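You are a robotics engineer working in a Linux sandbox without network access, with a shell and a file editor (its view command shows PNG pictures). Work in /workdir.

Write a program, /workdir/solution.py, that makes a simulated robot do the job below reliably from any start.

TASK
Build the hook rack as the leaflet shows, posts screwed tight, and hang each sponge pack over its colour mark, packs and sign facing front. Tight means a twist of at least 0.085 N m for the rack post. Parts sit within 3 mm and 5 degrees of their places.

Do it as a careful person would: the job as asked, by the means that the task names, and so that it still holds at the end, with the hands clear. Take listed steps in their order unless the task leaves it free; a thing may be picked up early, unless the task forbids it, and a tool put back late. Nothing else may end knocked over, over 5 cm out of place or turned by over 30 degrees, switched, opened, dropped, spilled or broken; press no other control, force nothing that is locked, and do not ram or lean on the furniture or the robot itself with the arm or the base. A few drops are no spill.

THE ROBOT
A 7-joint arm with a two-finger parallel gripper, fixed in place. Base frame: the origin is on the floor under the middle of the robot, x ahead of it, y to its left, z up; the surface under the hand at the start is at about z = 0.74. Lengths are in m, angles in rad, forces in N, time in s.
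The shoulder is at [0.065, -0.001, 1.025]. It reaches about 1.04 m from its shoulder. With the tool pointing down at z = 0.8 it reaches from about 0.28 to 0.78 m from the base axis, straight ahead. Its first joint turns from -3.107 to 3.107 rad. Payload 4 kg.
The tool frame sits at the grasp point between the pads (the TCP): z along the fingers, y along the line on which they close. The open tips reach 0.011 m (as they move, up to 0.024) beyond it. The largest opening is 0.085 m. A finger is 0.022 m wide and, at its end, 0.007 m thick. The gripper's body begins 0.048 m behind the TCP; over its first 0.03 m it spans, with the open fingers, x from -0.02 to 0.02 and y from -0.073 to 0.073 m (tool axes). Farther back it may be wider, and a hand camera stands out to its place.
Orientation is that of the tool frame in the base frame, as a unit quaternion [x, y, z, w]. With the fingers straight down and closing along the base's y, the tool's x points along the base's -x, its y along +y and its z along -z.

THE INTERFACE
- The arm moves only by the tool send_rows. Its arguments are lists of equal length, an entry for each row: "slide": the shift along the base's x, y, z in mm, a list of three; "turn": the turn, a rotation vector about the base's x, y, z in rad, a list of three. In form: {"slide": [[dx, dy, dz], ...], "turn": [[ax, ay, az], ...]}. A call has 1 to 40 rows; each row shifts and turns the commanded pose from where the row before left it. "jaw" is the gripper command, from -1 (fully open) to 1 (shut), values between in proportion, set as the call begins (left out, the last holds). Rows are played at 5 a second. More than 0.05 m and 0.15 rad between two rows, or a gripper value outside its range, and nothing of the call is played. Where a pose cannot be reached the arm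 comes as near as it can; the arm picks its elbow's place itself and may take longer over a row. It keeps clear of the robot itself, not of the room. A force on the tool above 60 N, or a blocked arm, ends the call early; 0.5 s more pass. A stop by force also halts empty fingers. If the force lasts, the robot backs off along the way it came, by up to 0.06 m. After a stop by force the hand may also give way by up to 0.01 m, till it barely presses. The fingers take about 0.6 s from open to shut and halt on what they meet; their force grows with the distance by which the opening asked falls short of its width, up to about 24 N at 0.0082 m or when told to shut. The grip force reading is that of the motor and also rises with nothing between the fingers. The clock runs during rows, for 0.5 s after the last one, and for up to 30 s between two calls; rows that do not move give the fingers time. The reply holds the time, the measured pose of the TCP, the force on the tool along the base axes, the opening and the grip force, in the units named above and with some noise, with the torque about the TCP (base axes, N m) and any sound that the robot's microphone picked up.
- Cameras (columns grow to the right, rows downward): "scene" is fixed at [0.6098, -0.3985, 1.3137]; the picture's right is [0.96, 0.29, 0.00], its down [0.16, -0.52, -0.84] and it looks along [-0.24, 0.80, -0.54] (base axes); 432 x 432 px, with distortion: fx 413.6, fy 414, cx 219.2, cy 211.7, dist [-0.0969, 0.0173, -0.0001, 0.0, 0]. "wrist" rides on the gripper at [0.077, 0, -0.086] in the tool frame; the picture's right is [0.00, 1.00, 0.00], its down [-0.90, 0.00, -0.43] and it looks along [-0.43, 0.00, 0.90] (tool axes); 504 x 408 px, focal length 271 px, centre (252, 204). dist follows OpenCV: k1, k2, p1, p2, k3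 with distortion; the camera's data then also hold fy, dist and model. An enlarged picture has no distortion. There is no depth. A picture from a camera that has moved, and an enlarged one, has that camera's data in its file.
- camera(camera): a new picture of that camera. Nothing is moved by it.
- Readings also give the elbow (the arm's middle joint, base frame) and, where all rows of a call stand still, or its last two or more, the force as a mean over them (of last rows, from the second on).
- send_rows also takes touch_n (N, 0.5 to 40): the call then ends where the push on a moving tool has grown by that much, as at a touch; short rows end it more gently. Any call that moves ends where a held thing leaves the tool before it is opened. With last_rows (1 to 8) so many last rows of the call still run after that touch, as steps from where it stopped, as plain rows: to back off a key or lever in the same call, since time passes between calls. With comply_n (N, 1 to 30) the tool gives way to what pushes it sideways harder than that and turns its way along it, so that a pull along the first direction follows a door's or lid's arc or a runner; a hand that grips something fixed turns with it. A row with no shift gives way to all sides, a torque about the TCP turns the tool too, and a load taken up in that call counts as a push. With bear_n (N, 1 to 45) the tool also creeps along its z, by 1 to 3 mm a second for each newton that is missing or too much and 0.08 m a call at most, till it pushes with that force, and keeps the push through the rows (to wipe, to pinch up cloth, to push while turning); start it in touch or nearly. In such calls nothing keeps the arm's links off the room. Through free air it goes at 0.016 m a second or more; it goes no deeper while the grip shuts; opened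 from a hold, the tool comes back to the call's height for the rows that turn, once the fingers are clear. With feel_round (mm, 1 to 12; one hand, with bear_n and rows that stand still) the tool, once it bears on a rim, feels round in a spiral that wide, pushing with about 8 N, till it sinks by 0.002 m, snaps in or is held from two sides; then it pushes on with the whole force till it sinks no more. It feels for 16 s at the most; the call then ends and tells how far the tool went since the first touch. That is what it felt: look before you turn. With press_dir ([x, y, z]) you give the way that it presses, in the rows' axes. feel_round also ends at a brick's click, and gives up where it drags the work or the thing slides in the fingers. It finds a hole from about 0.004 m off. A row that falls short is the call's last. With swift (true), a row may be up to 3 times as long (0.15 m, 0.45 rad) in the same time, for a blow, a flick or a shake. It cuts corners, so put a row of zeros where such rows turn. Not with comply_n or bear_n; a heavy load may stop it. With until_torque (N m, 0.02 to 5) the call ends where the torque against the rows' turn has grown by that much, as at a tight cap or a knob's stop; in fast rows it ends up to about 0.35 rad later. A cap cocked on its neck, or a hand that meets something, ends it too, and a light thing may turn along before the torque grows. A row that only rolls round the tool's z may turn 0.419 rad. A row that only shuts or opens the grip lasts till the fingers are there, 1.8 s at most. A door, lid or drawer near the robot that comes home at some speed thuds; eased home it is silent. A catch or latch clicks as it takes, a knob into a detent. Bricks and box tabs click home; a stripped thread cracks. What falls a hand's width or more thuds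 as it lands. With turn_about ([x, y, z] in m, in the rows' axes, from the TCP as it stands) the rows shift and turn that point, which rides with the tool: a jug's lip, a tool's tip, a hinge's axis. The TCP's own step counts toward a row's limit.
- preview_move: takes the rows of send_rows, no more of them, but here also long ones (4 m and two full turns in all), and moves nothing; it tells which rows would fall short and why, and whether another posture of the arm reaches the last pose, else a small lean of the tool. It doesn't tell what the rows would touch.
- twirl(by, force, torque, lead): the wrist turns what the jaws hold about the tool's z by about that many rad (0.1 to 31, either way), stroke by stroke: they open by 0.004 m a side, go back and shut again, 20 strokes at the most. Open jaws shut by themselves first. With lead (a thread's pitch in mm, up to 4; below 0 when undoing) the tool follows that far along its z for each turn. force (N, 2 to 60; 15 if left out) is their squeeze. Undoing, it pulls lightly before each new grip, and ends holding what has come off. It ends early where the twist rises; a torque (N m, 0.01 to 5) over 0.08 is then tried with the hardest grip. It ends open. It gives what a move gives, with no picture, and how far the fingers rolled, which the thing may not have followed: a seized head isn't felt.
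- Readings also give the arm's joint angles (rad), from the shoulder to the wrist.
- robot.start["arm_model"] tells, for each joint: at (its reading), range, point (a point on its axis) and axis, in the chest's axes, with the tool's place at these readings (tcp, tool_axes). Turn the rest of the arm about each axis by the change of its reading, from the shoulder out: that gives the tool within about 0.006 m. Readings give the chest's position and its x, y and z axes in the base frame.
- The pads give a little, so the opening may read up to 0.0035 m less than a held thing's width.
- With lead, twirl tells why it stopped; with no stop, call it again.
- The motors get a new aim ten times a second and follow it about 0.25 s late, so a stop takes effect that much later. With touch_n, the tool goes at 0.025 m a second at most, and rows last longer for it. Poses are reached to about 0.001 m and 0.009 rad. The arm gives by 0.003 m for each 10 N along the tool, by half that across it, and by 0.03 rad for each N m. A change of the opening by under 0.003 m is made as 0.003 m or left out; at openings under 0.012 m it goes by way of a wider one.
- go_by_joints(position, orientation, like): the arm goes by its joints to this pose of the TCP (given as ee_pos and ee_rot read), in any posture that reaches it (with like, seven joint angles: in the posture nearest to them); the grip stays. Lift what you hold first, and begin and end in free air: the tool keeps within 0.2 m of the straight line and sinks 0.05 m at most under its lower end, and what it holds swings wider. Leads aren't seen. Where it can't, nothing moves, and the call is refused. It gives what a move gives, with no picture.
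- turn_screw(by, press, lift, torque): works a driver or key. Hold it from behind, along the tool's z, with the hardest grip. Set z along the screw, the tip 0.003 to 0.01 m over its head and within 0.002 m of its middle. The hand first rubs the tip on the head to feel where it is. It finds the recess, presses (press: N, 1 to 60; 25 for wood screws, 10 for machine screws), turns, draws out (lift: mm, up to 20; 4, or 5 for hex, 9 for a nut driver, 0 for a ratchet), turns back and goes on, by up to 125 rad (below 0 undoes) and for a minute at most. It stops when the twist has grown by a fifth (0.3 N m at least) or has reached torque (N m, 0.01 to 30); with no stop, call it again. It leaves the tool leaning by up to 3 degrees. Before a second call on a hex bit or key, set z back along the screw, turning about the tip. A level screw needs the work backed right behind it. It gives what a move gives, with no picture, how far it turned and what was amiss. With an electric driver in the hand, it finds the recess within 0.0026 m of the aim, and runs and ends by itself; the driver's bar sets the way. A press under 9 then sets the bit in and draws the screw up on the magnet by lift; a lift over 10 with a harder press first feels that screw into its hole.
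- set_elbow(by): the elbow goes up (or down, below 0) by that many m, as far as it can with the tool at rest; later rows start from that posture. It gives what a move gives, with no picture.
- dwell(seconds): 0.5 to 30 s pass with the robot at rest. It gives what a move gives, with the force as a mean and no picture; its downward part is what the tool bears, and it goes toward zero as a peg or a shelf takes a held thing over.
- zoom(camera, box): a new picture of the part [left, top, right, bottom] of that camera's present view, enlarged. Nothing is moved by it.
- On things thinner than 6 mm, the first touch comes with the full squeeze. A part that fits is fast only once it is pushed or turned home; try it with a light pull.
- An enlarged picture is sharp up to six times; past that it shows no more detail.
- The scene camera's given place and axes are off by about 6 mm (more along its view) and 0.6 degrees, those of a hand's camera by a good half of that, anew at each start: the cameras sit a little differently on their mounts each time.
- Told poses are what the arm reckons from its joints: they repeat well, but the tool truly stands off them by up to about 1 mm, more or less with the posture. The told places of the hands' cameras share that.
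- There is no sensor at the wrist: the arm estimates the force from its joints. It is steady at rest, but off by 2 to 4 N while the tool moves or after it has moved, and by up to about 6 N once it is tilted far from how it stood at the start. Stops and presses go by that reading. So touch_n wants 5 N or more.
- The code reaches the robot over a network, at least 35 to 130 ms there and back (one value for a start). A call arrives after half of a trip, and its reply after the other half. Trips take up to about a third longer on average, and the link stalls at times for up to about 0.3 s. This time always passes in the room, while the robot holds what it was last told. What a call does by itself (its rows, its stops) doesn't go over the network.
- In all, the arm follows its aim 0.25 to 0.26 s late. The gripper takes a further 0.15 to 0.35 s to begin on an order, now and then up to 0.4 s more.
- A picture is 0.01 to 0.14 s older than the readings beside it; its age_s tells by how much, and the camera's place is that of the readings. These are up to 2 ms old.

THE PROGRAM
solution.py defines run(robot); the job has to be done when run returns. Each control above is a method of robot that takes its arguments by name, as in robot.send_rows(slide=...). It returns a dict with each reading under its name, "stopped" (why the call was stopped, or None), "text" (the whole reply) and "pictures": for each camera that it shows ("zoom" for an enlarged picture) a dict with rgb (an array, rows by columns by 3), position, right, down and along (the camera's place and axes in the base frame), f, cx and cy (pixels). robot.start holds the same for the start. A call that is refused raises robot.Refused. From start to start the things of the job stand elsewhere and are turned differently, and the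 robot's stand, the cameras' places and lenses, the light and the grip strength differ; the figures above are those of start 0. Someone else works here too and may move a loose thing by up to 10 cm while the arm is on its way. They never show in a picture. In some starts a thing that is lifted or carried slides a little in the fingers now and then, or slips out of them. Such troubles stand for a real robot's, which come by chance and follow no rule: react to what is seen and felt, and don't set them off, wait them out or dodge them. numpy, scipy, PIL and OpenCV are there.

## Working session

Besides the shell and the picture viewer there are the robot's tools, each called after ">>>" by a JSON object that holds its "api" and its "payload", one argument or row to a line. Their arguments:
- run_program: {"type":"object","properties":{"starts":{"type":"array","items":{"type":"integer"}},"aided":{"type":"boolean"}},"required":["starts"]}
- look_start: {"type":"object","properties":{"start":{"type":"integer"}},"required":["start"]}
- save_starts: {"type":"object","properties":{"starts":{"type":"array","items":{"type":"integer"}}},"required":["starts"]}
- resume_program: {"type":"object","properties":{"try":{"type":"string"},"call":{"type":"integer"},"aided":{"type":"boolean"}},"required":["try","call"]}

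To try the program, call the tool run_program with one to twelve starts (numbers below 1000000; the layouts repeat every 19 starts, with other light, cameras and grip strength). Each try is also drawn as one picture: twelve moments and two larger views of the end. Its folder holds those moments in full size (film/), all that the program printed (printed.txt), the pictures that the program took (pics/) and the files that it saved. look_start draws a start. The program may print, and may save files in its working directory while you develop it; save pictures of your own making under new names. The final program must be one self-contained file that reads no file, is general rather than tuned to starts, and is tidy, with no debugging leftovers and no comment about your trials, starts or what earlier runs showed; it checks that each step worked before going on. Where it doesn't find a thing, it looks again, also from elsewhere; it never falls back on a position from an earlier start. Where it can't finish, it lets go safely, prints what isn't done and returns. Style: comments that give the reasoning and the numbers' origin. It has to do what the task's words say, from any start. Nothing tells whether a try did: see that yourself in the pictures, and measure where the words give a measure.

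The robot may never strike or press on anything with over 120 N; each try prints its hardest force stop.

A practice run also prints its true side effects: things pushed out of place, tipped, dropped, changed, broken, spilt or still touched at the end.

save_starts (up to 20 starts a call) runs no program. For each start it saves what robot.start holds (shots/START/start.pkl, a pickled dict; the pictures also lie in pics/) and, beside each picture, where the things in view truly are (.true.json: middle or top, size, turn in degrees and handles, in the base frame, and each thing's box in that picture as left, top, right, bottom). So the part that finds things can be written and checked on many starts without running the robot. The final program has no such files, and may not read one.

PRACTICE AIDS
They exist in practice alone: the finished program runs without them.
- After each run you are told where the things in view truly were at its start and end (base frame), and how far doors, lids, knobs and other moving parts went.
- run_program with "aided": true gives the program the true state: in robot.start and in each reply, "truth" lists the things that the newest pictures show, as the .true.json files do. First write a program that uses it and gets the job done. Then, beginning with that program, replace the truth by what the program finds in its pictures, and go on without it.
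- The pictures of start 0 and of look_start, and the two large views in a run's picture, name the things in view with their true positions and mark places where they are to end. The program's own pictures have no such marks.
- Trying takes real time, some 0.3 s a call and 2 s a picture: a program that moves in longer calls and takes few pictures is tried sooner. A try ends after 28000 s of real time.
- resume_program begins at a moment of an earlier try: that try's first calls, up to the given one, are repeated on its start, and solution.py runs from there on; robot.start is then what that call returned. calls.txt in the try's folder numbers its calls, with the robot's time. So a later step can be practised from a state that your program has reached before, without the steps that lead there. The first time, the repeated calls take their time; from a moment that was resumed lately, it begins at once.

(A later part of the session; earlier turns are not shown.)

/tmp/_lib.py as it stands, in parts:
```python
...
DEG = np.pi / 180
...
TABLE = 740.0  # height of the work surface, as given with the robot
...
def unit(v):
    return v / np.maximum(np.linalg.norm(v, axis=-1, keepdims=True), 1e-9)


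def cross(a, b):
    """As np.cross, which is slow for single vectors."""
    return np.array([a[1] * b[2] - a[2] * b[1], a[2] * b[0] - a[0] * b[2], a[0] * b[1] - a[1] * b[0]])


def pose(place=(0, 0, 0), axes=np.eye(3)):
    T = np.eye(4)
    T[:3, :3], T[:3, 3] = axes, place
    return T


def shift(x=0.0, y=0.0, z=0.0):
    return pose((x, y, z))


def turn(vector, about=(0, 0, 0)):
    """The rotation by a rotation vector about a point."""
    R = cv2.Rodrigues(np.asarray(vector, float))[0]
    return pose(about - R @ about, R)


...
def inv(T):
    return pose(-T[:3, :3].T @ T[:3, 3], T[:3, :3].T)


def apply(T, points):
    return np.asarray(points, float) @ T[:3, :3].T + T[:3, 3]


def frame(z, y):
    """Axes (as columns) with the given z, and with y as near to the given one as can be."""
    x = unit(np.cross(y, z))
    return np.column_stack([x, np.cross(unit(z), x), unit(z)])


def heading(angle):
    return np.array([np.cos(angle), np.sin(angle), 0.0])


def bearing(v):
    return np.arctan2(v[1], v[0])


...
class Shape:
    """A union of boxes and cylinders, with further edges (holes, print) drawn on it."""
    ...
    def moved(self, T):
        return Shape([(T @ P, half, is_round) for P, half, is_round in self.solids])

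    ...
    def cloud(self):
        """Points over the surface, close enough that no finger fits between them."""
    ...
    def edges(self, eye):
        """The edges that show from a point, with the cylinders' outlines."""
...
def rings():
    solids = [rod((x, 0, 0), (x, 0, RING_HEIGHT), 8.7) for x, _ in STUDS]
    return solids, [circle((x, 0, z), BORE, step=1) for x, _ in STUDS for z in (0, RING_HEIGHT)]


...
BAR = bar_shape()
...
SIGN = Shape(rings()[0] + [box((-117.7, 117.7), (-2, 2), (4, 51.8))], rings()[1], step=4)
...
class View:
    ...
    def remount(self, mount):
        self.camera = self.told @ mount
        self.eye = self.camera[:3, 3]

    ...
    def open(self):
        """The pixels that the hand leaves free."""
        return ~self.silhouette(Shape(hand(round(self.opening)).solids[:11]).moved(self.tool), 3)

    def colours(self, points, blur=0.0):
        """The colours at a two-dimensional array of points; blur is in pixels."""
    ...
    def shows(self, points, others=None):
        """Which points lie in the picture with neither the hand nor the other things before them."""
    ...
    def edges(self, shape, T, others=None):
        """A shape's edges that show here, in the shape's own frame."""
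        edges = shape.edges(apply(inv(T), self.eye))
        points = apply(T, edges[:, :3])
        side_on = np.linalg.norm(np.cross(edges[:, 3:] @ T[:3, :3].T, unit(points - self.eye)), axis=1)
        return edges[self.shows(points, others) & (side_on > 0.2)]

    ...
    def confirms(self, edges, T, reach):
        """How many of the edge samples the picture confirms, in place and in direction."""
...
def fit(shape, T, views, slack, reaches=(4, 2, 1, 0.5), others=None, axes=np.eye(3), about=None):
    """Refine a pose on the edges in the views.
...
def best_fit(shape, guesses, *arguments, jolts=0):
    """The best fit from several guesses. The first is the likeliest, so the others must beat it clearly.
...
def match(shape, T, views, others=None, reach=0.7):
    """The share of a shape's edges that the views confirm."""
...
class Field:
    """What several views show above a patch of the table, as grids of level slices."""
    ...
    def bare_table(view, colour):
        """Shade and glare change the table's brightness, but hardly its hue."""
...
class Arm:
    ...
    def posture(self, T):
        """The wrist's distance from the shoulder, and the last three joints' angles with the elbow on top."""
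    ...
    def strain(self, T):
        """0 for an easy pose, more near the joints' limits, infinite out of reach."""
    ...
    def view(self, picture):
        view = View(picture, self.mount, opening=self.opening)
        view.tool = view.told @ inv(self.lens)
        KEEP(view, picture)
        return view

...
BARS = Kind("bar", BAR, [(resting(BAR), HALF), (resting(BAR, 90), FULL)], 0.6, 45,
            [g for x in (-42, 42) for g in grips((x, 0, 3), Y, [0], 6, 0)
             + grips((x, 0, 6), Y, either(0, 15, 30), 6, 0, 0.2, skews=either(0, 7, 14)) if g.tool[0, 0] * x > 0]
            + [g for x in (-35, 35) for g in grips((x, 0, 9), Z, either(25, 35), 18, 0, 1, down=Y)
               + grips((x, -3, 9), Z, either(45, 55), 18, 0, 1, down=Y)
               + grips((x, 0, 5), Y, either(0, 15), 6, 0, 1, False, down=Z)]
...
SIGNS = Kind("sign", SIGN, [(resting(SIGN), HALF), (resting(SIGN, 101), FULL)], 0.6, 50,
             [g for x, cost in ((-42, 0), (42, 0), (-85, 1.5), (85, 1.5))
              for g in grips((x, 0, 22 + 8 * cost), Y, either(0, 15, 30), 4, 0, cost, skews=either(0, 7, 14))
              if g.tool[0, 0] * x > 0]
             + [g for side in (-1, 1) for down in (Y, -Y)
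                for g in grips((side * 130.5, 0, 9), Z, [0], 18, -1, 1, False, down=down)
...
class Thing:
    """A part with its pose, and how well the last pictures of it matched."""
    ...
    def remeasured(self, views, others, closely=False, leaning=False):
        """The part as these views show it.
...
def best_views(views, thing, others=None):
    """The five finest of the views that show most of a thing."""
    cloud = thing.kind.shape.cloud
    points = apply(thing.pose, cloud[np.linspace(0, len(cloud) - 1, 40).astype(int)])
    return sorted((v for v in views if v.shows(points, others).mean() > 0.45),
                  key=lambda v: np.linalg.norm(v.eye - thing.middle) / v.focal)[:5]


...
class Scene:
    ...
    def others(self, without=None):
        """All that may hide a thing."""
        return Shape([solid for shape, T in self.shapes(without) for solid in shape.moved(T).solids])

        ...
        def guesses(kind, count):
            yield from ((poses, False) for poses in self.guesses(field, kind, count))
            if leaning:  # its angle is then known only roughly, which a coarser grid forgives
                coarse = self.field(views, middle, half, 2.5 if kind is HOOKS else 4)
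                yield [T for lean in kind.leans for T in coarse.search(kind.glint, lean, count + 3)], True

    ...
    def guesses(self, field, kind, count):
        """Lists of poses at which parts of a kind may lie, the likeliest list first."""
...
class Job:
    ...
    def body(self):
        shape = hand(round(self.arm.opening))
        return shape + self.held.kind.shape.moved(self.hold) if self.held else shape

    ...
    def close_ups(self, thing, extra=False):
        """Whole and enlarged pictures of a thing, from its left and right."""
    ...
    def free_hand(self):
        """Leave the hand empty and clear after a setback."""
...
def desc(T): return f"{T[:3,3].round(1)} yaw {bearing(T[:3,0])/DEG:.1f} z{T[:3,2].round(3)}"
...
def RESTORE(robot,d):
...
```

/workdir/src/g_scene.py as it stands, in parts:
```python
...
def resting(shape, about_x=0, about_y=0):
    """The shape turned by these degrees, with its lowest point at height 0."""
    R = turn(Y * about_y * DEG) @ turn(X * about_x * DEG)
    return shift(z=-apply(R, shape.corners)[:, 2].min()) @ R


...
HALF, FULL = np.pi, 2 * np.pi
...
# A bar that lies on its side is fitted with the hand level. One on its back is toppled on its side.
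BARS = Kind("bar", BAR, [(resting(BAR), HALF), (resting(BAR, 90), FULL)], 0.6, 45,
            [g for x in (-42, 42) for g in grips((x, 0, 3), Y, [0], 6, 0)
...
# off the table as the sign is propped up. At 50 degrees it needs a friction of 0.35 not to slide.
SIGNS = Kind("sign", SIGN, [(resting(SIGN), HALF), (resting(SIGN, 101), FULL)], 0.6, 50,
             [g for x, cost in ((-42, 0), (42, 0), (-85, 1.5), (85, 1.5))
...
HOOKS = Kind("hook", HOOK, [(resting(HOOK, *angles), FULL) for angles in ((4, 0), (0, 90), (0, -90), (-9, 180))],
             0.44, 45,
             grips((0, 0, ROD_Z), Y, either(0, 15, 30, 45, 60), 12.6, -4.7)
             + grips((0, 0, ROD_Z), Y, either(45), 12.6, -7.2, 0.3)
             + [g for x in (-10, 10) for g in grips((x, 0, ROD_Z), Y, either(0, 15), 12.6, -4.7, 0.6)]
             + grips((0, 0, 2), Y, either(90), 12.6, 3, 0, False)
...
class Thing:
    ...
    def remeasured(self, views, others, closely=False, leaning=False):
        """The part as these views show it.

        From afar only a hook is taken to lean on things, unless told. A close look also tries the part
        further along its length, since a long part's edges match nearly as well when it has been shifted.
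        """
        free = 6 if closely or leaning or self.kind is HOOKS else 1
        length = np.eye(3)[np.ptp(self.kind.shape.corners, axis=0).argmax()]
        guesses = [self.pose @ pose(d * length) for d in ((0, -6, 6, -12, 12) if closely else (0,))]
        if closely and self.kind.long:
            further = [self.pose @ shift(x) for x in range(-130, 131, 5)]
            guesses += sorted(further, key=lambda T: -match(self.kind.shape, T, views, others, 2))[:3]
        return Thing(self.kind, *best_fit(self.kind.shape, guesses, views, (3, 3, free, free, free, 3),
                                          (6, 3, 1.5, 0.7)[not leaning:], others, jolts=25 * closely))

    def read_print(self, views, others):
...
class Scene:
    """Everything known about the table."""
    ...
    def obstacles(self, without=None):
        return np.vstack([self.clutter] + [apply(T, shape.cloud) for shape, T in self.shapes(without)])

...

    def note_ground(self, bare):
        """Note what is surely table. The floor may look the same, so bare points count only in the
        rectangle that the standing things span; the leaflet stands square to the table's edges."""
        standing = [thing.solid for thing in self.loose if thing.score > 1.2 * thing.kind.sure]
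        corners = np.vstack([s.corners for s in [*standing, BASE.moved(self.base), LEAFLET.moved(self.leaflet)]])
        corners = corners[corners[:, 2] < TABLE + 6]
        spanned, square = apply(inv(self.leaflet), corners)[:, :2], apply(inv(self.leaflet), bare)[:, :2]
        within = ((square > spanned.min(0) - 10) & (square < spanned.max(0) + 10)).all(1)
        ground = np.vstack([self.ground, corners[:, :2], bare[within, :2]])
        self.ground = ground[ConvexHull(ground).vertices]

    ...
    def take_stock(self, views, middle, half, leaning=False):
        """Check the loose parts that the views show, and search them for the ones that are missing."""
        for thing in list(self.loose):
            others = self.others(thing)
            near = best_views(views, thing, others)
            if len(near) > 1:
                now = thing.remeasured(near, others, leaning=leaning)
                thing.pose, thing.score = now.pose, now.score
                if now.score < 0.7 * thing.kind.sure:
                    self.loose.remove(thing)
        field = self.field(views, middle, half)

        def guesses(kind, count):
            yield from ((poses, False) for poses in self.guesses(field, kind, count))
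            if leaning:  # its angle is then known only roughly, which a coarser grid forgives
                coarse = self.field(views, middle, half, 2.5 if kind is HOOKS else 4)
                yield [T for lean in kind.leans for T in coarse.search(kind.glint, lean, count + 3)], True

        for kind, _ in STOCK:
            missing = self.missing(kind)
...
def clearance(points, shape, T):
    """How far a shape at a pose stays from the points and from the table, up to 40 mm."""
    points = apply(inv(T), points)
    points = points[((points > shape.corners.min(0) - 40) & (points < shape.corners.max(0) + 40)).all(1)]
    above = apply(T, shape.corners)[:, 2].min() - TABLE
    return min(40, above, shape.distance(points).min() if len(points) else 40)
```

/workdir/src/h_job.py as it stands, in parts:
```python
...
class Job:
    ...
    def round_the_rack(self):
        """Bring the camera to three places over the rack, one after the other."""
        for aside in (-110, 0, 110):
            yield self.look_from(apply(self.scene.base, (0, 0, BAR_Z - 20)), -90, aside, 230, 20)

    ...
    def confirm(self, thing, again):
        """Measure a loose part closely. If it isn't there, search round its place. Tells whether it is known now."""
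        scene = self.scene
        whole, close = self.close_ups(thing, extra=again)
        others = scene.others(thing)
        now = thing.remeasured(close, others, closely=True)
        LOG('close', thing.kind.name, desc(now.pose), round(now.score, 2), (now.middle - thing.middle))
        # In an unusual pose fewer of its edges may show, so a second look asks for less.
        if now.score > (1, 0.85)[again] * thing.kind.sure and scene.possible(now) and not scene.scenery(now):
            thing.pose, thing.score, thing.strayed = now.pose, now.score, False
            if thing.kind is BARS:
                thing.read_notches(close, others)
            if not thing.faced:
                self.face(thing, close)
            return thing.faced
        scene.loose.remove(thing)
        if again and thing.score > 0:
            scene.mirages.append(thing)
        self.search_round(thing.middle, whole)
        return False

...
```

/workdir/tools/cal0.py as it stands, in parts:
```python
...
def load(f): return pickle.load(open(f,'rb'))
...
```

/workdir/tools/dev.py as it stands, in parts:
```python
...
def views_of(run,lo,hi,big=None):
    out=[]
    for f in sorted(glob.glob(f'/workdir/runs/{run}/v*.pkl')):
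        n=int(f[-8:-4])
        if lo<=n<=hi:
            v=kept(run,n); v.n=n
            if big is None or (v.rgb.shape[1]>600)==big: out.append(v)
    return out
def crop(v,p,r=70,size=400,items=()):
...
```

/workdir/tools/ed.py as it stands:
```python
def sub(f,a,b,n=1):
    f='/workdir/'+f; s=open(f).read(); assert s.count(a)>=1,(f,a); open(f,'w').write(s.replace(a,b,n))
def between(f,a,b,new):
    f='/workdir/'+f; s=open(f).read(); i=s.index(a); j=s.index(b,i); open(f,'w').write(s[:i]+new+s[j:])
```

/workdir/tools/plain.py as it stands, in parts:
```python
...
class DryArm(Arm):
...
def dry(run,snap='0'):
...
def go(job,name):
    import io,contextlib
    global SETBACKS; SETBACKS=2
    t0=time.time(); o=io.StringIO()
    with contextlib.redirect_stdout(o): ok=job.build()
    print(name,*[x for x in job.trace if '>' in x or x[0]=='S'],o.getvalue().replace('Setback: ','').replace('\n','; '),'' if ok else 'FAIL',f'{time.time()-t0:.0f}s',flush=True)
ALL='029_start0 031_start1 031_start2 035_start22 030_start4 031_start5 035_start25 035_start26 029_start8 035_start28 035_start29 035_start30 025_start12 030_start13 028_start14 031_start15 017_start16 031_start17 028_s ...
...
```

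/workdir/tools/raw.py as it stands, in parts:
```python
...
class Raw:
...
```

View /workdir/view/a.png

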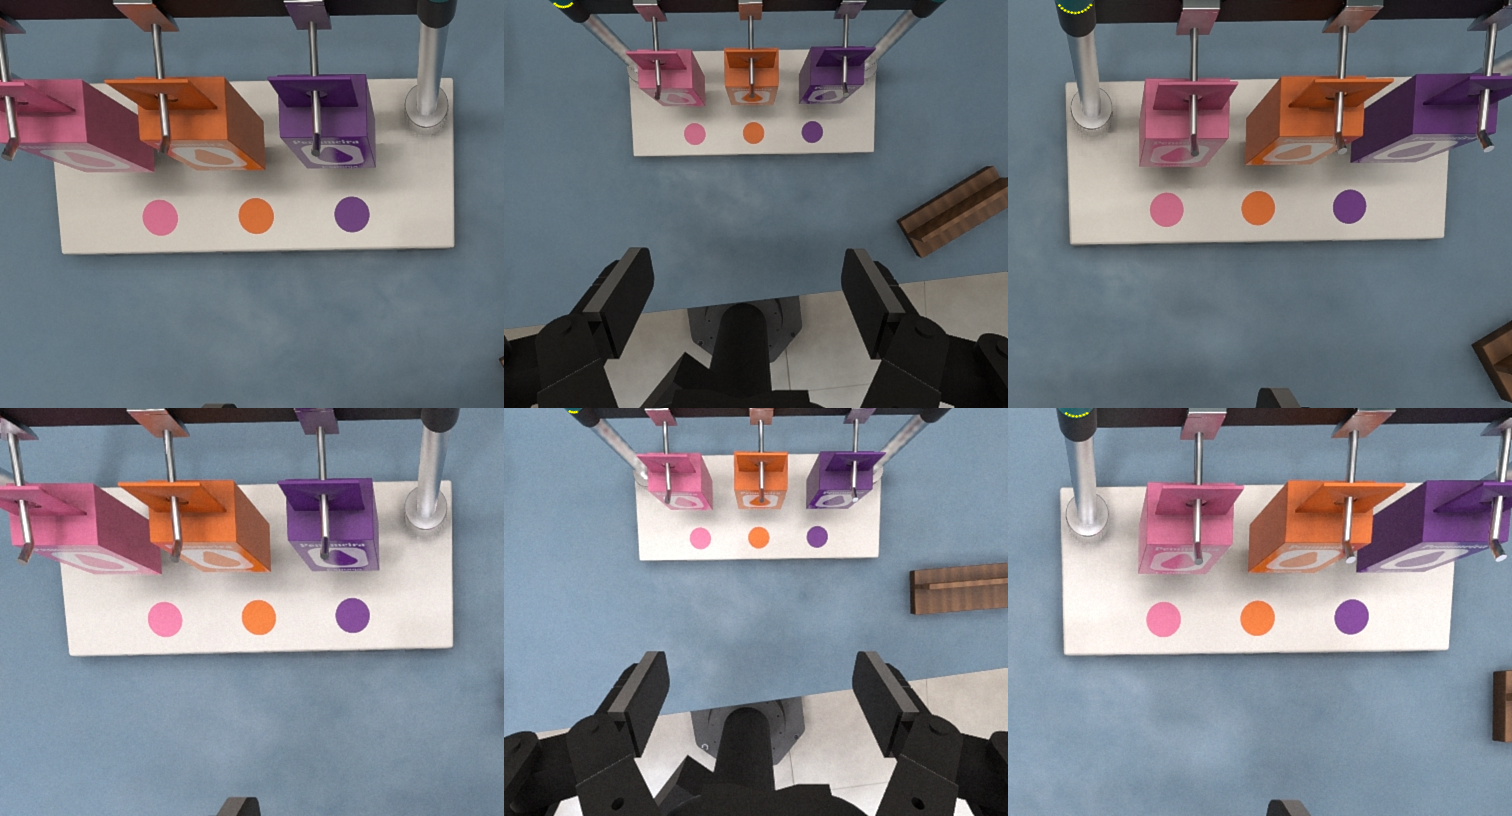

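```bash
cd /workdir && cat > /tmp/r7.py <<'EOF'
exec(open('/workdir/tools/raw.py').read())
run='037_start110'
job=RESTORE(None,load(f'/workdir/runs/{run}/snap0.pkl')); sc=job.scene
V=[v for v in views_of(run,0,55) if v.focal<272 or v.rgb.shape[1]>600][-12:]
for v in V: v.remount(job.arm.mount)
fake=[t for t in sc.loose if t.kind is BARS][0]
sc.loose=[t for t in sc.loose if t.kind is SIGNS]; c=sc.base[:3,3]
middle=pose((*c[:2],TABLE))@turn(Z*bearing(c-job.arm.shoulder))@shift(x=-30)
field=sc.field(V,middle,(340,520)); o=sc.others()
RING=Shape(*rings(),step=1.5)
for poses in sc.guesses(field,BARS,1):
    R=[]
    for T in poses:
        t=Thing(BARS,T); near=best_views(V,t,o)
        if len(near)>1:
            n=t.remeasured(near,o); R.append(f"{n.middle.round().astype(int)}{n.score:.2f}/{match(RING,n.pose,near,o+Shape(BAR.solids[2:]).moved(n.pose)):.2f}")
    print(*R[:9])
t=Thing(BARS,pose((371,213,740))@turn(Z*-37*DEG)); near=best_views(V,t,o); n=t.remeasured(near,o,closely=True); print(len(near),n.score,desc(n.pose),t.remeasured(near,o).score,[round(match(BAR,n.pose,[v],o),2) for v in near],match(RING,n.pose,near,o))
cv2.imwrite('/workdir/view/a.png',np.hstack([crop(v,n.middle,130*v.rgb.shape[1]//504,380) for v in near[:3]]+[crop(best_views(V,fake)[0],fake.middle,260,380,[(BAR,fake.pose)])]))
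EOF
python3 /tmp/r7.py
```

```text
[371 213 749]0.59/0.65 [359 222 749]0.31/0.03 [353 227 749]0.31/0.05 [330 245 749]0.25/0.06 [344 234 750]0.25/0.04 [335 241 750]0.23/0.04 [397 193 749]0.27/0.05 [411 182 749]0.28/0.07 [319 253 749]0.26/0.05
[371 214 747]0.20/0.21 [430 171 748]0.18/0.10 [419 178 749]0.18/0.15 [325 250 750]0.17/0.10 [483 137 749]0.13/0.15 [317 243 749]0.12/0.08 [510 110 748]0.11/0.13 [306 260 750]0.15/0.09 [742  54 750]0.35/0.30
[368 217 759]0.17/0.09 [350 233 761]0.16/0.05 [335 246 759]0.13/0.05 [323 257 759]0.15/0.05 [437 167 762]0.13/0.08 [428 177 760]0.14/0.06 [417 186 761]0.14/0.06 [695  18 760]0.16/-0.02 [704  28 760]0.19/-0.03
[378 217 760]0.15/0.12 [344 242 759]0.18/0.12 [334 251 760]0.13/0.09 [433 173 758]0.13/0.08 [754  69 760]0.35/0.35 [440 168 759]0.11/0.08 [321 259 759]0.13/0.05 [768  83 760]0.36/0.35 [318 250 761]0.12/0.08
5 0.5840110070646909 [371.3  212.32 739.45] yaw -37.59 z[0.01 0.02 1.  ] 0.5860363479787961 [np.float64(0.52), np.float64(0.63), np.float64(0.5), np.float64(0.59), np.float64(0.62)] 0.6041343198091483
```

View /workdir/view/a.png

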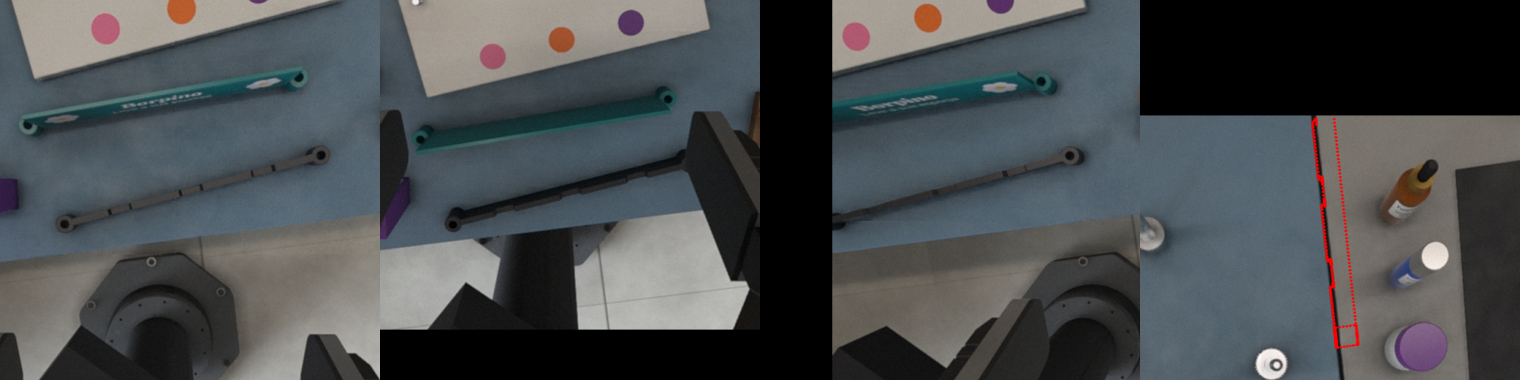

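```bash
cd /workdir && cat > /tmp/r8.py <<'EOF'
import glob,re,numpy as np,collections
S=collections.defaultdict(list)
for f in sorted(glob.glob('/workdir/runs/02[0-9]_*/log.txt')+glob.glob('/workdir/runs/03[0-9]_*/log.txt')):
    L=open(f).read().split('\n'); first=True; kind=None
    for i,l in enumerate(L):
        if '] stock' in l and first:
            first=False
            for k,s in re.findall(r'([a-z]+)-?\d+,-?\d+,\d+:(\S+)',l): S['survey',k].append(float(s))
        m=re.match(r'\[\d+\] close (\w+) .*z\[.*?\] (\S+) ',l)
        if m:
            kind=m[1]
            if any('] closed' in x for x in L[i+1:i+7]) and '] plan' in L[i+1]: S['close',kind].append(float(m[2]))
        m=re.match(r'\[\d+\] (hover|hold) .* (\S+)$',l)
        if m and 'TROUBLE' not in L[i+1]: S[m[1],kind].append(float(m[2]))
        m=re.match(r'\[\d+\] rack .*\] \S+ (\S+) \S+$',l)
        if m: S['rack',''].append(float(m[1]))
        m=re.match(r'\[\d+\] mount .* (\S+)$',l)
        if m: S['mount',''].append(float(m[1]))
for k in sorted(S,key=str): print(k,len(S[k]),np.sort(S[k])[:5].round(2),np.quantile(S[k],[.1,.5]).round(2))
EOF
python3 /tmp/r8.py
```

```text
('close', 'bar') 41 [0.6  0.61 0.62 0.62 0.62] [0.62 0.7 ]
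('close', 'hook') 101 [0.47 0.55 0.56 0.57 0.57] [0.6  0.65]
('close', 'pack') 91 [0.62 0.62 0.63 0.63 0.63] [0.65 0.69]
('close', 'post') 159 [0.34 0.43 0.43 0.45 0.46] [0.49 0.54]
('close', 'sign') 67 [0.62 0.63 0.63 0.64 0.64] [0.66 0.76]
('hold', 'bar') 160 [0.57 0.57 0.58 0.58 0.59] [0.61 0.67]
('hold', 'hook') 430 [0.43 0.43 0.46 0.46 0.47] [0.58 0.65]
('hold', 'pack') 311 [0.47 0.51 0.51 0.53 0.53] [0.59 0.67]
('hold', 'post') 458 [0.27 0.3  0.31 0.33 0.34] [0.47 0.55]
('hold', 'sign') 245 [0.48 0.52 0.53 0.62 0.63] [0.68 0.75]
('hover', 'bar') 81 [0.42 0.53 0.53 0.53 0.55] [0.58 0.68]
('hover', 'hook') 228 [0.53 0.55 0.56 0.57 0.57] [0.62 0.67]
('hover', 'pack') 184 [0.4  0.49 0.5  0.52 0.54] [0.6  0.65]
('hover', 'post') 338 [0.25 0.3  0.31 0.32 0.32] [0.42 0.53]
('hover', 'sign') 143 [0.3  0.51 0.54 0.55 0.57] [0.62 0.73]
('mount', '') 45 [0.74 0.74 0.75 0.81 0.81] [0.82 0.86]
('rack', '') 200 [0.55 0.56 0.56 0.56 0.57] [0.61 0.7 ]
('survey', 'bar') 46 [0.59 0.61 0.63 0.64 0.64] [0.64 0.72]
('survey', 'holder') 50 [0.49 0.54 0.55 0.55 0.55] [0.56 0.61]
('survey', 'hook') 142 [0.35 0.45 0.48 0.48 0.49] [0.51 0.56]
('survey', 'pack') 144 [0.52 0.56 0.56 0.57 0.58] [0.61 0.69]
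('survey', 'post') 92 [0.33 0.34 0.38 0.38 0.41] [0.46 0.63]
('survey', 'sign') 50 [0.63 0.64 0.65 0.65 0.65] [0.66 0.74]
```

```bash
cd /workdir && cat > /tmp/r9.py <<'EOF'
exec(open('/workdir/tools/raw.py').read())
import re,collections
def cw(shape,T,views,others=None,reach=.7):
    total,count=0.,15
    for v in views:
        e=v.edges(shape,T,others); e=e[np.abs(e[:,3])<0.7]
        if len(e)>5: total+=v.confirms(e,T,reach); count+=len(e)
    return total/count,count-15
S=collections.defaultdict(list)
for d in sorted(glob.glob('/workdir/runs/02[1-9]_*')+glob.glob('/workdir/runs/03[0-57]_*')):
    run=os.path.basename(d)
    if not os.path.exists(d+'/log.txt'): continue
    L=open(d+'/log.txt').read().split('\n')
    for i,l in enumerate(L):
        m=re.match(r'\[(\d+)\] close (bar|sign) \[(.*?)\] yaw (\S+) z\[(.*?)\] (\S+)',l)
        if not m or float(m[6])<0.4: continue
        n=int(m[1]); p=np.array(m[3].split(),float); z=np.array(m[5].split(),float); x=heading(float(m[4])*DEG)
        if abs(z[2])>.5: x=x-Z*(x@z)/z[2]
        T=pose(p,frame(z,np.cross(z,x))); sh=BAR if m[2]=='bar' else SIGN
        V=[v for v in views_of(run,n-7,n) if v.focal>272][-2:]
        if len(V)<2: continue
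        T,s=fit(sh,T,V,(1,1,1,2,2,1),(2,1,.7)); c,k=cw(sh,T,V)
        real=any('] closed' in x for x in L[i+1:i+9]) and '] plan' in L[i+1]
        S[m[2],real].append((round(c,2),f"{c:.2f}/{m[6]}/{k}z{z[2]:.0f}"+('' if real else f"@{p[0]:.0f},{p[1]:.0f}")))
for k in S: print(k,len(S[k]),*[x[1] for x in sorted(S[k])][:(12 if k[1] else 40)])
EOF
python3 /tmp/r9.py | sed 's/0\./\./g'
```

```text
('sign', True) 68 .21/.63/114z1 .41/.66/108z1 .44/.66/108z1 .45/.71/80z1 .49/.68/106z1 .50/.69/84z1 .54/.64/89z1 .55/.67/75z1 .55/.72/78z1 .55/.74/123z-0 .56/.71/77z1 .56/.77/122z1
('sign', False) 22 .08/.74/96z0@402,399 .09/.73/92z0@402,399 .09/.75/97z-0@402,399 .11/.73/95z-0@402,399 .11/.74/96z0@402,399 .30/.5/168z1@533,369 .37/.67/110z1@488,470 .48/.78/113z1@386,442 .51/.58/79z1@359,294 .52/.57/78z1@359,294 .53/.64/79z1@359,294 .54/.68/92z1@382,376 .54/.76/88z1@435,271 .56/.75/76z1@408,303 .56/.77/120z1@333,297 .56/.8/115z0@383,389 .59/.73/162z-0@340,597 .60/.77/147z1@466,348 .63/.76/90z1@383,375 .64/.69/177z-0@356,278 .71/.79/154z0@383,389 .74/.78/120z1@419,282
('bar', True) 37 .32/.61/229z1 .35/.63/204z1 .39/.66/209z1 .43/.62/189z1 .43/.7/198z1 .45/.6/233z1 .45/.62/227z1 .45/.64/177z1 .45/.68/194z1 .46/.65/181z1 .46/.67/200z1 .47/.66/223z1
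('bar', False) 24 .07/.75/253z0@517,428 .11/.5/95z-1@404,538 .12/.8/140z0@677,404 .12/.8/141z0@645,441 .12/.81/139z0@647,438 .16/.7/165z0@679,402 .16/.79/140z0@679,401 .18/.71/166z0@679,402 .19/.46/171z-0@523,96 .20/.44/176z-0@532,97 .26/.82/154z0@641,439 .28/.41/193z-0@705,120 .29/.4/200z-0@700,113 .29/.6/151z-0@569,591 .31/.4/195z-0@688,102 .38/.43/136z-0@741,-17 .39/.67/187z1@406,537 .42/.5/135z-0@796,206 .45/.53/141z-0@784,193 .45/.59/272z1@371,212 .48/.43/145z-0@722,57 .52/.5/163z-0@759,168 .52/.65/188z1@355,523 .53/.68/198z1@336,328
```

```bash
cd /workdir && python3 - <<'EOF'
s=open('/tmp/r9.py').read()
s=s.replace("c,k=cw(sh,T,V)","""tc=load(glob.glob(d+'/snap*.pkl')[0])['tc']; P=apply(T,sh.cloud[::5]); rr=[]
        for v in V:
            b=Field.bare_table(v,tc)&v.open; ref=np.median(v.rgb[b],0) if b.sum()>500 else tc
            rr.append(v.colours(P[None])[0][v.shows(P)]/ref)
        r=np.median(np.vstack(rr),0); c=r[2]""")
s=s.replace('f"{c:.2f}/{m[6]}/{k}z{z[2]:.0f}"','f"{r[0]:.1f},{r[1]:.1f},{r[2]:.1f}z{abs(z[2]):.0f}"').replace("sorted(S[k])]","sorted(S[k])[::-1]]").replace("if not os.path.exists(d+'/log.txt')","if not glob.glob(d+'/snap*.pkl') or not os.path.exists(d+'/log.txt')")
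open('/tmp/r10.py','w').write(s)
EOF
python3 /tmp/r10.py | sed 's/0\./\./g'
```

```text
('sign', True) 66 .4,1.0,.9z0 .7,.9,.9z1 .7,.9,.9z1 .7,.9,.9z1 .7,.9,.9z1 .6,.9,.9z1 .6,.9,.9z1 .7,.9,.8z1 .7,.9,.8z1 .6,.9,.8z1 .8,.9,.8z1 .6,.9,.8z1
('sign', False) 21 .8,1.1,1.0z0@383,389 .6,1.0,.9z0@402,399 .6,1.0,.9z0@402,399 .6,1.0,.9z0@402,399 .6,1.0,.9z0@402,399 .6,1.0,.9z0@402,399 .7,.9,.9z1@408,303 .6,.9,.8z1@435,271 .6,.9,.8z0@383,389 .4,.9,.8z0@340,597 .3,.8,.8z0@356,278 .5,.8,.8z1@359,294 .6,.8,.8z1@359,294 .4,.8,.7z1@419,282 .6,.7,.7z1@386,442 .5,.7,.7z1@382,376 .5,.7,.7z1@333,297 .5,.7,.6z1@383,375 .5,.7,.6z1@488,470 .4,.7,.6z1@466,348 .3,.6,.6z1@533,369
('bar', True) 35 .8,.7,.6z1 .7,.6,.6z1 .7,.6,.6z1 .8,.6,.6z1 .8,.6,.6z1 .8,.6,.6z1 .7,.6,.6z1 .6,.6,.5z1 .6,.5,.5z1 .6,.5,.5z1 .6,.5,.5z1 .6,.5,.5z1
('bar', False) 24 1.6,1.4,1.2z0@517,428 1.7,1.4,1.1z0@679,402 1.7,1.4,1.1z0@679,402 1.6,1.3,1.1z0@645,441 1.6,1.3,1.1z0@569,591 1.6,1.3,1.1z0@647,438 1.6,1.3,1.1z0@679,401 1.6,1.3,1.1z0@641,439 1.6,1.3,1.1z0@677,404 1.0,1.0,1.0z0@705,120 1.0,1.0,.9z0@722,57 .9,.9,.9z0@700,113 .9,.9,.9z0@688,102 .9,.9,.9z0@741,-17 .9,.9,.9z0@796,206 .9,.9,.9z0@784,193 .9,.9,.9z0@759,168 .7,.6,.6z1@336,328 .7,.6,.6z0@532,97 .7,.6,.6z0@523,96 .6,.5,.5z1@404,538 .6,.5,.5z1@406,537 .5,.5,.5z1@371,212 .5,.5,.4z1@355,523
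```

```bash
cd /workdir && cat > /tmp/e3.py <<'EOF'
exec(open('/workdir/tools/ed.py').read())
sub('src/g_scene.py','''        return Thing(self.kind, *best_fit(self.kind.shape, guesses, views, (3, 3, free, free, free, 3),
                                          (6, 3, 1.5, 0.7)[not leaning:], others, jolts=25 * closely))
''','''        now = Thing(self.kind, *best_fit(self.kind.shape, guesses, views, (3, 3, free, free, free, 3),
                                         (6, 3, 1.5, 0.7)[not leaning:], others, jolts=25 * closely))
        # Any two long edges side by side match the bar. But it is dark, with 0.6 of the table's brightness at most.
        if self.kind is BARS and now.brightness(views, others) > 0.8:
            now.score /= 3
        return now

    def brightness(self, views, others):
        """How bright a long part is, compared with what lies on both sides of it."""
        points, aside = apply(self.pose, self.kind.shape.cloud[::9]), 30 * unit(np.cross(self.pose[:3, 0], Z))
        on, beside = (np.concatenate([view.colours(p[None])[0, view.shows(p, hiding)].max(1) for view in views])
                      for p, hiding in ((points, others), (np.vstack([points + aside, points - aside]), None)))
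        return np.median(on) / (np.median(beside) + 1) if len(on) and len(beside) else 1.0
''')
sub('src/g_scene.py','(resting(BAR, 90), FULL)], 0.6, 45,','(resting(BAR, 90), FULL)], 0.5, 45,')
sub('src/g_scene.py','(resting(SIGN, 101), FULL)], 0.6, 50,','(resting(SIGN, 101), FULL)], 0.54, 50,')
sub('src/g_scene.py','''    def note_ground(self, bare):''','''    def discard(self, thing):
        """Forget a part that isn't there. If that is where it was first seen, it may never have been there."""
        self.loose.remove(thing)
        self.first_things = [first for first in self.first_things
                             if first.kind is not thing.kind or np.linalg.norm(first.middle - thing.middle) > 20]

    def note_ground(self, bare):''')
sub('src/g_scene.py','''                thing.pose, thing.score = now.pose, now.score
                if now.score < 0.7 * thing.kind.sure:
                    self.loose.remove(thing)
''','''                if now.score < 0.7 * thing.kind.sure:
                    self.discard(thing)
                thing.pose, thing.score = now.pose, now.score
''')
sub('src/h_job.py','''        scene.loose.remove(thing)
        if again and thing.score > 0:''','''        scene.discard(thing)
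        if again and thing.score > 0:''')
sub('src/h_job.py','-90, aside, 230, 20)','-90, aside, 230, 32)')
EOF
python3 /tmp/e3.py; python3 - <<'EOF'
s=open('/tmp/r9.py').read()
s=s.replace("c,k=cw(sh,T,V)","c=Thing(BARS,T).brightness(V,None)").replace('(bar|sign)','(bar)')
s=s.replace('/{m[6]}/{k}z{z[2]:.0f}','').replace("sorted(S[k])]","sorted(S[k])[::-1]]")
open('/tmp/r10.py','w').write(s)
EOF
python3 /tmp/r10.py | sed 's/0\./\./g'; sed -i 's/match(RING,n.pose,near,o+Shape(BAR.solids\[2:\]).moved(n.pose))/n.brightness(near,o)/' /tmp/r7.py; python3 /tmp/r7.py | cut -c1-100; cat /tmp/t7.py
```

```text
('bar', True) 37 .59 .57 .56 .54 .54 .53 .53 .53 .52 .52 .51 .51
('bar', False) 24 1.38@517,428 1.23@569,591 1.20@677,404 1.17@641,439 1.16@679,402 1.15@679,401 1.14@645,441 1.13@647,438 1.10@679,402 .96@722,57 .92@705,120 .91@741,-17 .90@700,113 .89@688,102 .86@759,168 .83@784,193 .81@796,206 .58@523,96 .57@532,97 .56@336,328 .51@406,537 .50@404,538 .46@355,523 .39@371,212

[371 213 749]0.59/0.47 [359 222 749]0.31/0.50 [353 227 749]0.31/0.50 [330 245 749]0.25/0.54 [344 234
[371 214 747]0.20/0.65 [430 171 748]0.18/0.65 [419 178 749]0.18/0.70 [325 250 750]0.17/0.75 [483 137
[368 217 759]0.17/0.57 [350 233 761]0.16/0.56 [335 246 759]0.13/0.66 [323 257 759]0.15/0.67 [437 167
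[378 217 760]0.15/0.69 [344 242 759]0.18/0.72 [334 251 760]0.13/0.79 [433 173 758]0.13/0.74 [754  69
5 0.5840110070646909 [371.3  212.32 739.45] yaw -37.59 z[0.01 0.02 1.  ] 0.5860363479787961 [np.floa
exec(open('/workdir/tools/dev.py').read())
def with_first(run,snap):
    job=RESTORE(None,load(f'runs/{run}/snap{snap}.pkl')); s=job.scene; d=load(f'runs/{run}/snap0.pkl')
    s.first_things=RESTORE(None,d).scene.loose
    V=views_of(run,6,d['n']); s.first_views=[v for v in V if v.rgb.shape[1]>600 or v.focal<300]
    for v in s.first_views: v.remount(job.arm.mount)
    return job
_sc=Scene.scenery
def loud(s,t):
    r=_sc(s,t); V=best_views(s.first_views,t)
    print('   cand',t.kind.name,t.middle.round(),round(t.score,2),'old',round(fit(t.kind.shape,t.pose,V,(1,1,1,.5,.5,.5),(1.5,.7))[1],2),r); return r
def search(run,snap,kind,ns,point=None):
    job=with_first(run,snap); s=job.scene; s.loose=[t for t in s.loose if t.kind is not kind]; t0=time.time()
    V=[kept(run,n) for n in ns]; print(run,ns)
    if point is not None: job.search_round(np.array([*point,750.]),V)
    else:
        c=s.base[:3,3]; s.take_stock(V,pose((*c[:2],TABLE))@turn(Z*bearing(c-job.arm.shoulder))@shift(x=-30),(340,520))
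    print(round(time.time()-t0),'s'); return job
if sys.argv[0].endswith('t7.py'):
    Scene.scenery=loud
    search('035_start29','2_1',BARS,(165,168,171),(461,121))
    search('035_start29','2_1',BARS,(183,186,189),(525,87))
    search('035_start29','2_1',BARS,[v.n for v in views_of('035_start29',200,268,True)][:6])
```

```bash
cd /workdir && sed -i 's/now.brightness(views, others) > 0.8:/now.brightness(views, others) > 0.75:/' src/g_scene.py && cat > tools/midway.py <<'EOF'
"""After a drop anywhere on a carry, does the hand find a way to its viewpoints?"""
exec(open('/workdir/tools/plain.py').read())
import copy,traceback
Scene.identify=lambda *a:[]
rng=np.random.default_rng(int(sys.argv[1])); N=[0,0]
class Probe(DryArm):
    def play(s,poses,rest=2,**o):
        job=s.job
        if job.held and len(poses)>12 and 'touch_n' not in o and not getattr(job,'probing',False) and job.held.kind is not HOOKS:
            job.probing=True; t=job.held
            keep=(s.tool,s.opening,s.reply['joint angles'][6],t.pose,t.score,t.faced,list(job.scene.loose))
            k=rng.integers(2,len(poses)); DryArm.play(s,poses[:k]); s.opening=0; N[0]+=1; T0=s.tool
            try: job.free_hand(); job.close_ups(t,True)
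            except Trouble as e:
                N[1]+=1; print(name,t.kind.name,e,[f.name for f in traceback.extract_tb(e.__traceback__)][1:],'post',np.array(s.posture(s.tool)),s.strain(s.tool),s.reply['joint angles'][6],apply(inv(job.scene.base),s.tool[:3,3]).round(),s.tool[2,2].round(2),clearance(job.scene.obstacles(),job.body(),s.tool).__round__(1),flush=True)
            s.tool,s.opening,s.reply['joint angles'][6],t.pose,t.score,t.faced,job.scene.loose=keep; job.held=t; job.probing=False
        return DryArm.play(s,poses,rest,**o)
for name in sys.argv[2:]:
    job=dry(ALL[int(name)]); job.arm.__class__=Probe; go(job,name)
print(N)
EOF
(timeout 560 python3 tools/midway.py 1 8 11 10 6 > /tmp/m1.txt &  timeout 560 python3 tools/midway.py 2 11 8 2 9 > /tmp/m2.txt; wait); cat /tmp/m1.txt /tmp/m2.txt | cut -c1-260
```

```text
8 po4>94 po44>0 po4>0   52s
11 po4>94 po34>0 po24>0   73s
10 po30>0   20s
6 po11>94 po44>0 po11>94 po44>0   84s
[35, 0]
11 po4>94 po34>0 po24>0   61s
8 po4>94 po44>0 po4>0 8 post there is no clear way for the hand ['close_ups', 'look_from', 'travel'] post [660.6   -1.19   1.96   2.38] inf 2.382622177842589 [-91. -71. 150.] -0.0 40;   64s
2 po30>0   19s
9 po30>0   24s
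[33, 1]
```

```bash
cd /workdir && grep -A8 "TROUBLE" runs/037_start106/log.txt | cut -c1-200; grep -B4 "TROUBLE" runs/037_start106/log.txt | cut -c1-200; for r in 036_start106 036_start103; do awk '{s=s substr($4,1,1); t[NR]=$2} END{for(i=1;i<=length(s)-5;i++) if(substr(s,i,6)=="zsssss") printf "%d:%s %s  ", i,t[i],substr(s,i-6,24); print ""}' runs/$r/calls.txt; done; head -3 runs/036_start106/calls.txt; ls runs/036_start103/film
```

```text
[474] TROUBLE the arm stopped: stopped in row 10: the held thing left the tool; the commanded pose is now the measured one ['install', 'carry', 'travel', 'play']
[486] close sign [368.  404.1 740.8] yaw 126.7 z[-0.02 -0.03  1.  ] 0.16 [-16.06  27.58   0.79]
[486] stock holder545,175,760:0.63 sign405,402,753:0.74
[495] close sign [382.7 389.3 751.1] yaw 119.2 z[0.87 0.49 0.06] 0.79 [-0.22 -0.09 -0.02]
[495] SNAP 9 1 time 1141.4
[501] close sign [383.1 389.3 749.6] yaw 119.2 z[0.87 0.48 0.06] 0.8 [ 0.43 -0.01 -1.48]
[501] plan sign True inf None
[501] plan sign False inf None
[501] plan sign False inf None
[470] closed 4.0 17.5 [-1.2  1.4  1.3]
[473] sight 24.3 [ 0.6  0.4 -0. ]
[473] hold [ 0.35  0.69 -1.83] [-0.16 -0.4  -0.13] 0.77
[474] stopped [ 356.3  407.4 1007.2] [-1.6  0.1  0.2] 0.0 stopped in row 10: the held thing left the tool; the commanded pose is now the measured on None
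[474] TROUBLE the arm stopped: stopped in row 10: the held thing left the tool; the commanded pose is now the measured one ['install', 'carry', 'travel', 'play']
73:139.4 sszszszsssssczsczssszszs  98:204.0 szsszszsssssczsczsszszss  145:420.0 czsszszsssssssczsczsczsc  175:460.2 zsczsczsssssssssczsczscs  267:656.7 sszszszsssssczsczsszszss  586:1296.6 zsczsczsssssssssszszsz  
85:156.4 sszszszsssssczsczsszszss  108:207.6 sszszszsssssczsczsszszss  165:448.1 zssszszssssssczsczsszszs  445:1033.3 szssszzsssssczsczsczsczs  482:1109.2 zszssszsssssczsczsczsczs  519:1210.2 zszssszssssssczsczsszszs  539:1285.9 zszssszssssssssczsczsszs  563:1371.8 zssszszsssssczsczssszsss  603:1460.8 zszzszzsssssczsczsszszss  649:1538.2 zsczsczsssssssssszszszsc  
1 1.2 s send_rows
2 9.0 s go_by_joints
3 9.8 s send_rows
00_0s.png
01_30s.png
02_72s.png
03_136s.png
04_175s.png
05_251s.png
06_429s.png
07_679s.png
08_845s.png
09_1048s.png
10_1458s.png
11_1590s.png
```

View /workdir/runs/036_start103/film.png

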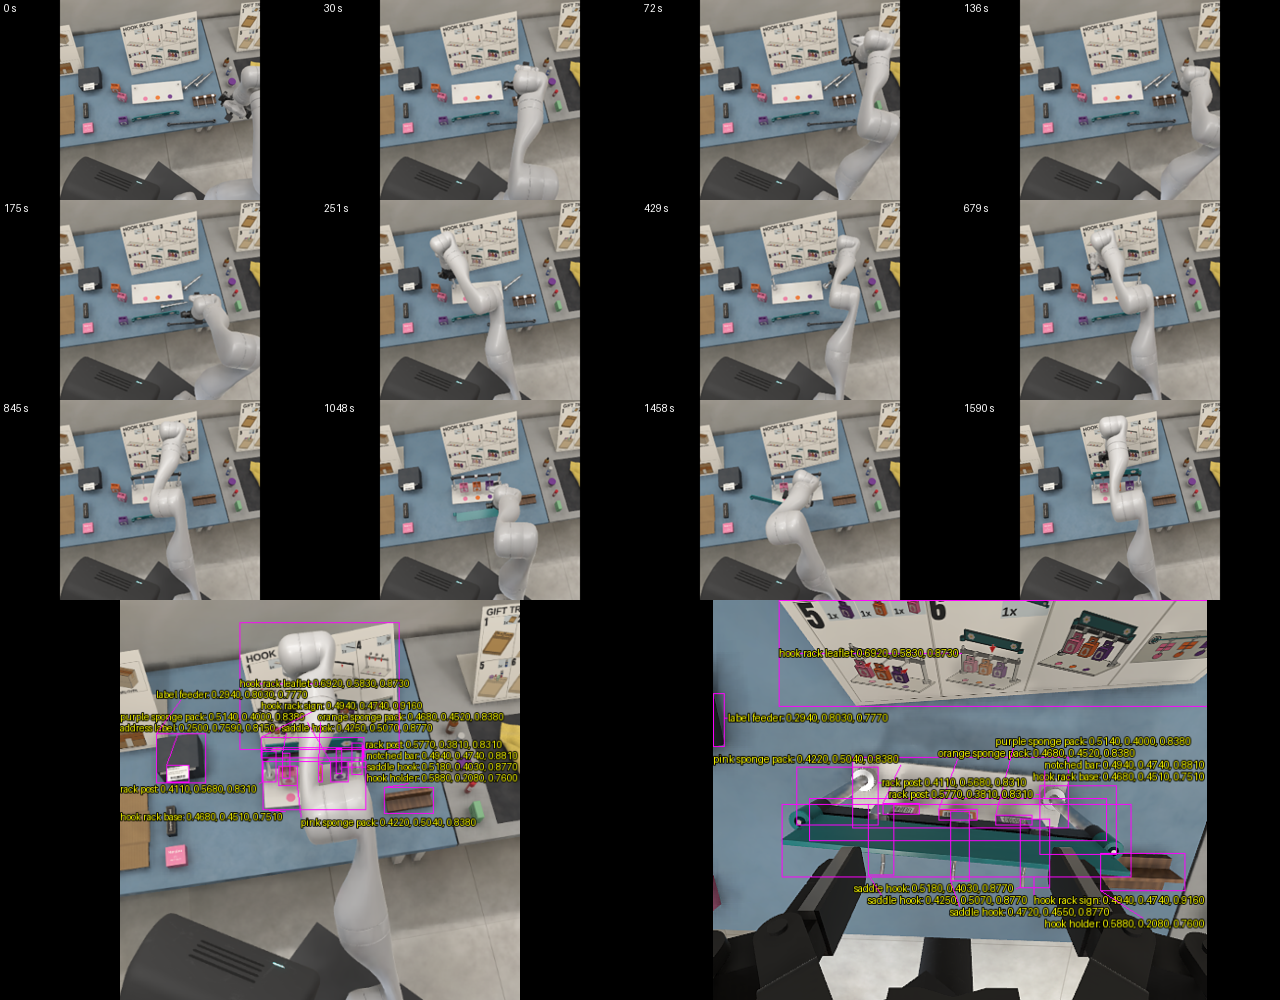

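```bash
cd /workdir && sed -n '/SNAP 9 1/,$p' runs/037_start106/log.txt | grep -v "inf None" | head -24 | cut -c1-190; cat > /tmp/r11.py <<'EOF'
exec(open('/workdir/tools/raw.py').read())
for run,b,lo,hi in (('036_start103',(468,451,-48),465,640),('036_start106',(483,440,-43),505,600)):
    r=Raw(run,b); out=[]
    for n in r.names:
        k=int(n.split('_')[0])
        if lo<=k<=hi and 'zoom' in n:
            v=r.view(k); p=apply(inv(r.base),v.tool[:3,3])
            if f'{k-1:03d}_wrist' not in r.names: out.append(f"{k}{p.round().astype(int).tolist()}{np.degrees(np.arccos(-v.tool[2,2])):.0f}".replace(' ',''))
            else: out.append('.')
    print(*out)
EOF
python3 /tmp/r11.py
```

```text
[495] SNAP 9 1 time 1141.4
[501] close sign [383.1 389.3 749.6] yaw 119.2 z[0.87 0.48 0.06] 0.8 [ 0.43 -0.01 -1.48]
[501] plan sign False 2.15 (18, 34, array([ 0., -1.,  0.]), array([467.24,  -0.03,   0.56,   1.49]), array([658.92,   0.59,   1.45,  -0.75]))
[504] hover 15 [383.7 389.3 749.6] yaw 119.0 z[0.87 0.48 0.06] 0.79
[506] hover 0 [383.8 389.5 749.6] yaw 119.0 z[0.87 0.48 0.06] 0.76
[508] closed 18.1 20.4 [-1.6  1.   1.7]
[510] hold [-0.    0.01 -1.41] [ 0.09 -0.59 -0.28] 0.72
[512] hold [ 0.05  0.28 -1.55] [ 0.01 -0.24 -0.38] 0.75
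[513] stopped [316.8 522.5 785.2] [1.1 3.  0.5] 18.1 stopped in row 9: the force on the tool changed by as much as was asked; the commanded pos None
[522] close sign [409.8 615.1 755.3] yaw 52.1 z[ 0.58 -0.41  0.7 ] 0.16 [ 2.42 -0.28 -4.94]
[522] stock holder545,175,760:0.63 sign363,585,747:0.60
[531] close sign [339.7 597.3 752.3] yaw 53.1 z[ 0.78 -0.59 -0.2 ] 0.73 [-2.57 -3.27  0.63]
[531] plan sign False 1.94 (18, 34, array([ 0., -1.,  0.]), array([520.84,  -0.3 ,   0.73,   0.1 ]), array([658.92,   0.59,   1.45,  -0.75]))
[534] hover 15 [339.9 597.1 752.3] yaw 53.0 z[ 0.78 -0.59 -0.2 ] 0.74
[536] hover 0 [340.3 597.  752.3] yaw 52.9 z[ 0.78 -0.59 -0.2 ] 0.7
[538] closed 18.1 20.6 [-0.7  0.9 -0.4]
[540] hold [ 0.02  0.13 -0.51] [-0.16 -1.04 -0.11] 0.73
[542] hold [ 0.06  0.34 -1.15] [-0.23 -0.59 -0.27] 0.73
[552] close sign [405.  618.2 747.4] yaw 50.0 z[ 0.66 -0.55  0.51] 0.76 [-1.26  0.95 -4.82]
[552] plan sign True 4.49 (4, 20, array([ 0.26,  0.  , -0.97]), array([721.39,  -1.09,   1.35,   0.44]), array([682.81,   0.26,   1.46,  -1.59]))
[555] hover 15 [405.4 617.2 747.4] yaw 50.3 z[ 0.66 -0.55  0.51] 0.77
[557] hover 0 [405.4 617.6 747.4] yaw 50.6 z[ 0.66 -0.55  0.51] 0.8
[559] closed 4.0 17.8 [-1.3  0.5  1.7]
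[562] sight 25.6 [-0.  -0.8 -0. ]
cal [ 1.46 -1.16  0.03] [468.5  451.92 738.76] yaw -48.11 z[ 0. -0.  1.] 0.8363191923605967
. . . 474[-62,-105,140]19 476[-18,-64,174]9 479[20,-142,98]0 481[20,-143,61]0 485[20,-142,77]0 486[20,-142,77]0 . . . . . . . . 518[-139,-135,84]10 521[-140,-129,51]11 525[-141,-127,65]10 . . . . . . . . 557[-217,-62,88]15 559[-214,-53,53]15 563[-214,-50,69]15 . . 578[-248,-54,85]11 580[-246,-47,51]11 584[-245,-45,67]11 . . 601[-78,-139,90]0 603[-78,-139,55]0 607[-79,-138,70]0 609[-158,-148,61]40 . . 624[-51,-130,59]62 . . 637[-60,-103,57]63 639[-91,-98,42]63
cal [-1.88 -1.07 -2.51] [483.38 438.94 739.86] yaw -43.19 z[-0.  0.  1.] 0.8892876594675961
. . . . 516[-197,-127,159]20 519[-261,40,129]5 521[-262,43,86]5 525[-263,45,101]5 528[0,-55,150]5 530[0,-55,130]5 533[0,-1,124]5 . . . . 551[-235,-139,129]0 553[-236,-138,86]0 557[-235,-138,101]0 559[71,-54,150]0 561[71,-54,131]1 565[71,1,124]1 . . . . 582[-78,-99,138]19 584[-4,-37,172]9 . . . 596[-72,-110,97]0 598[-71,-109,62]0
```

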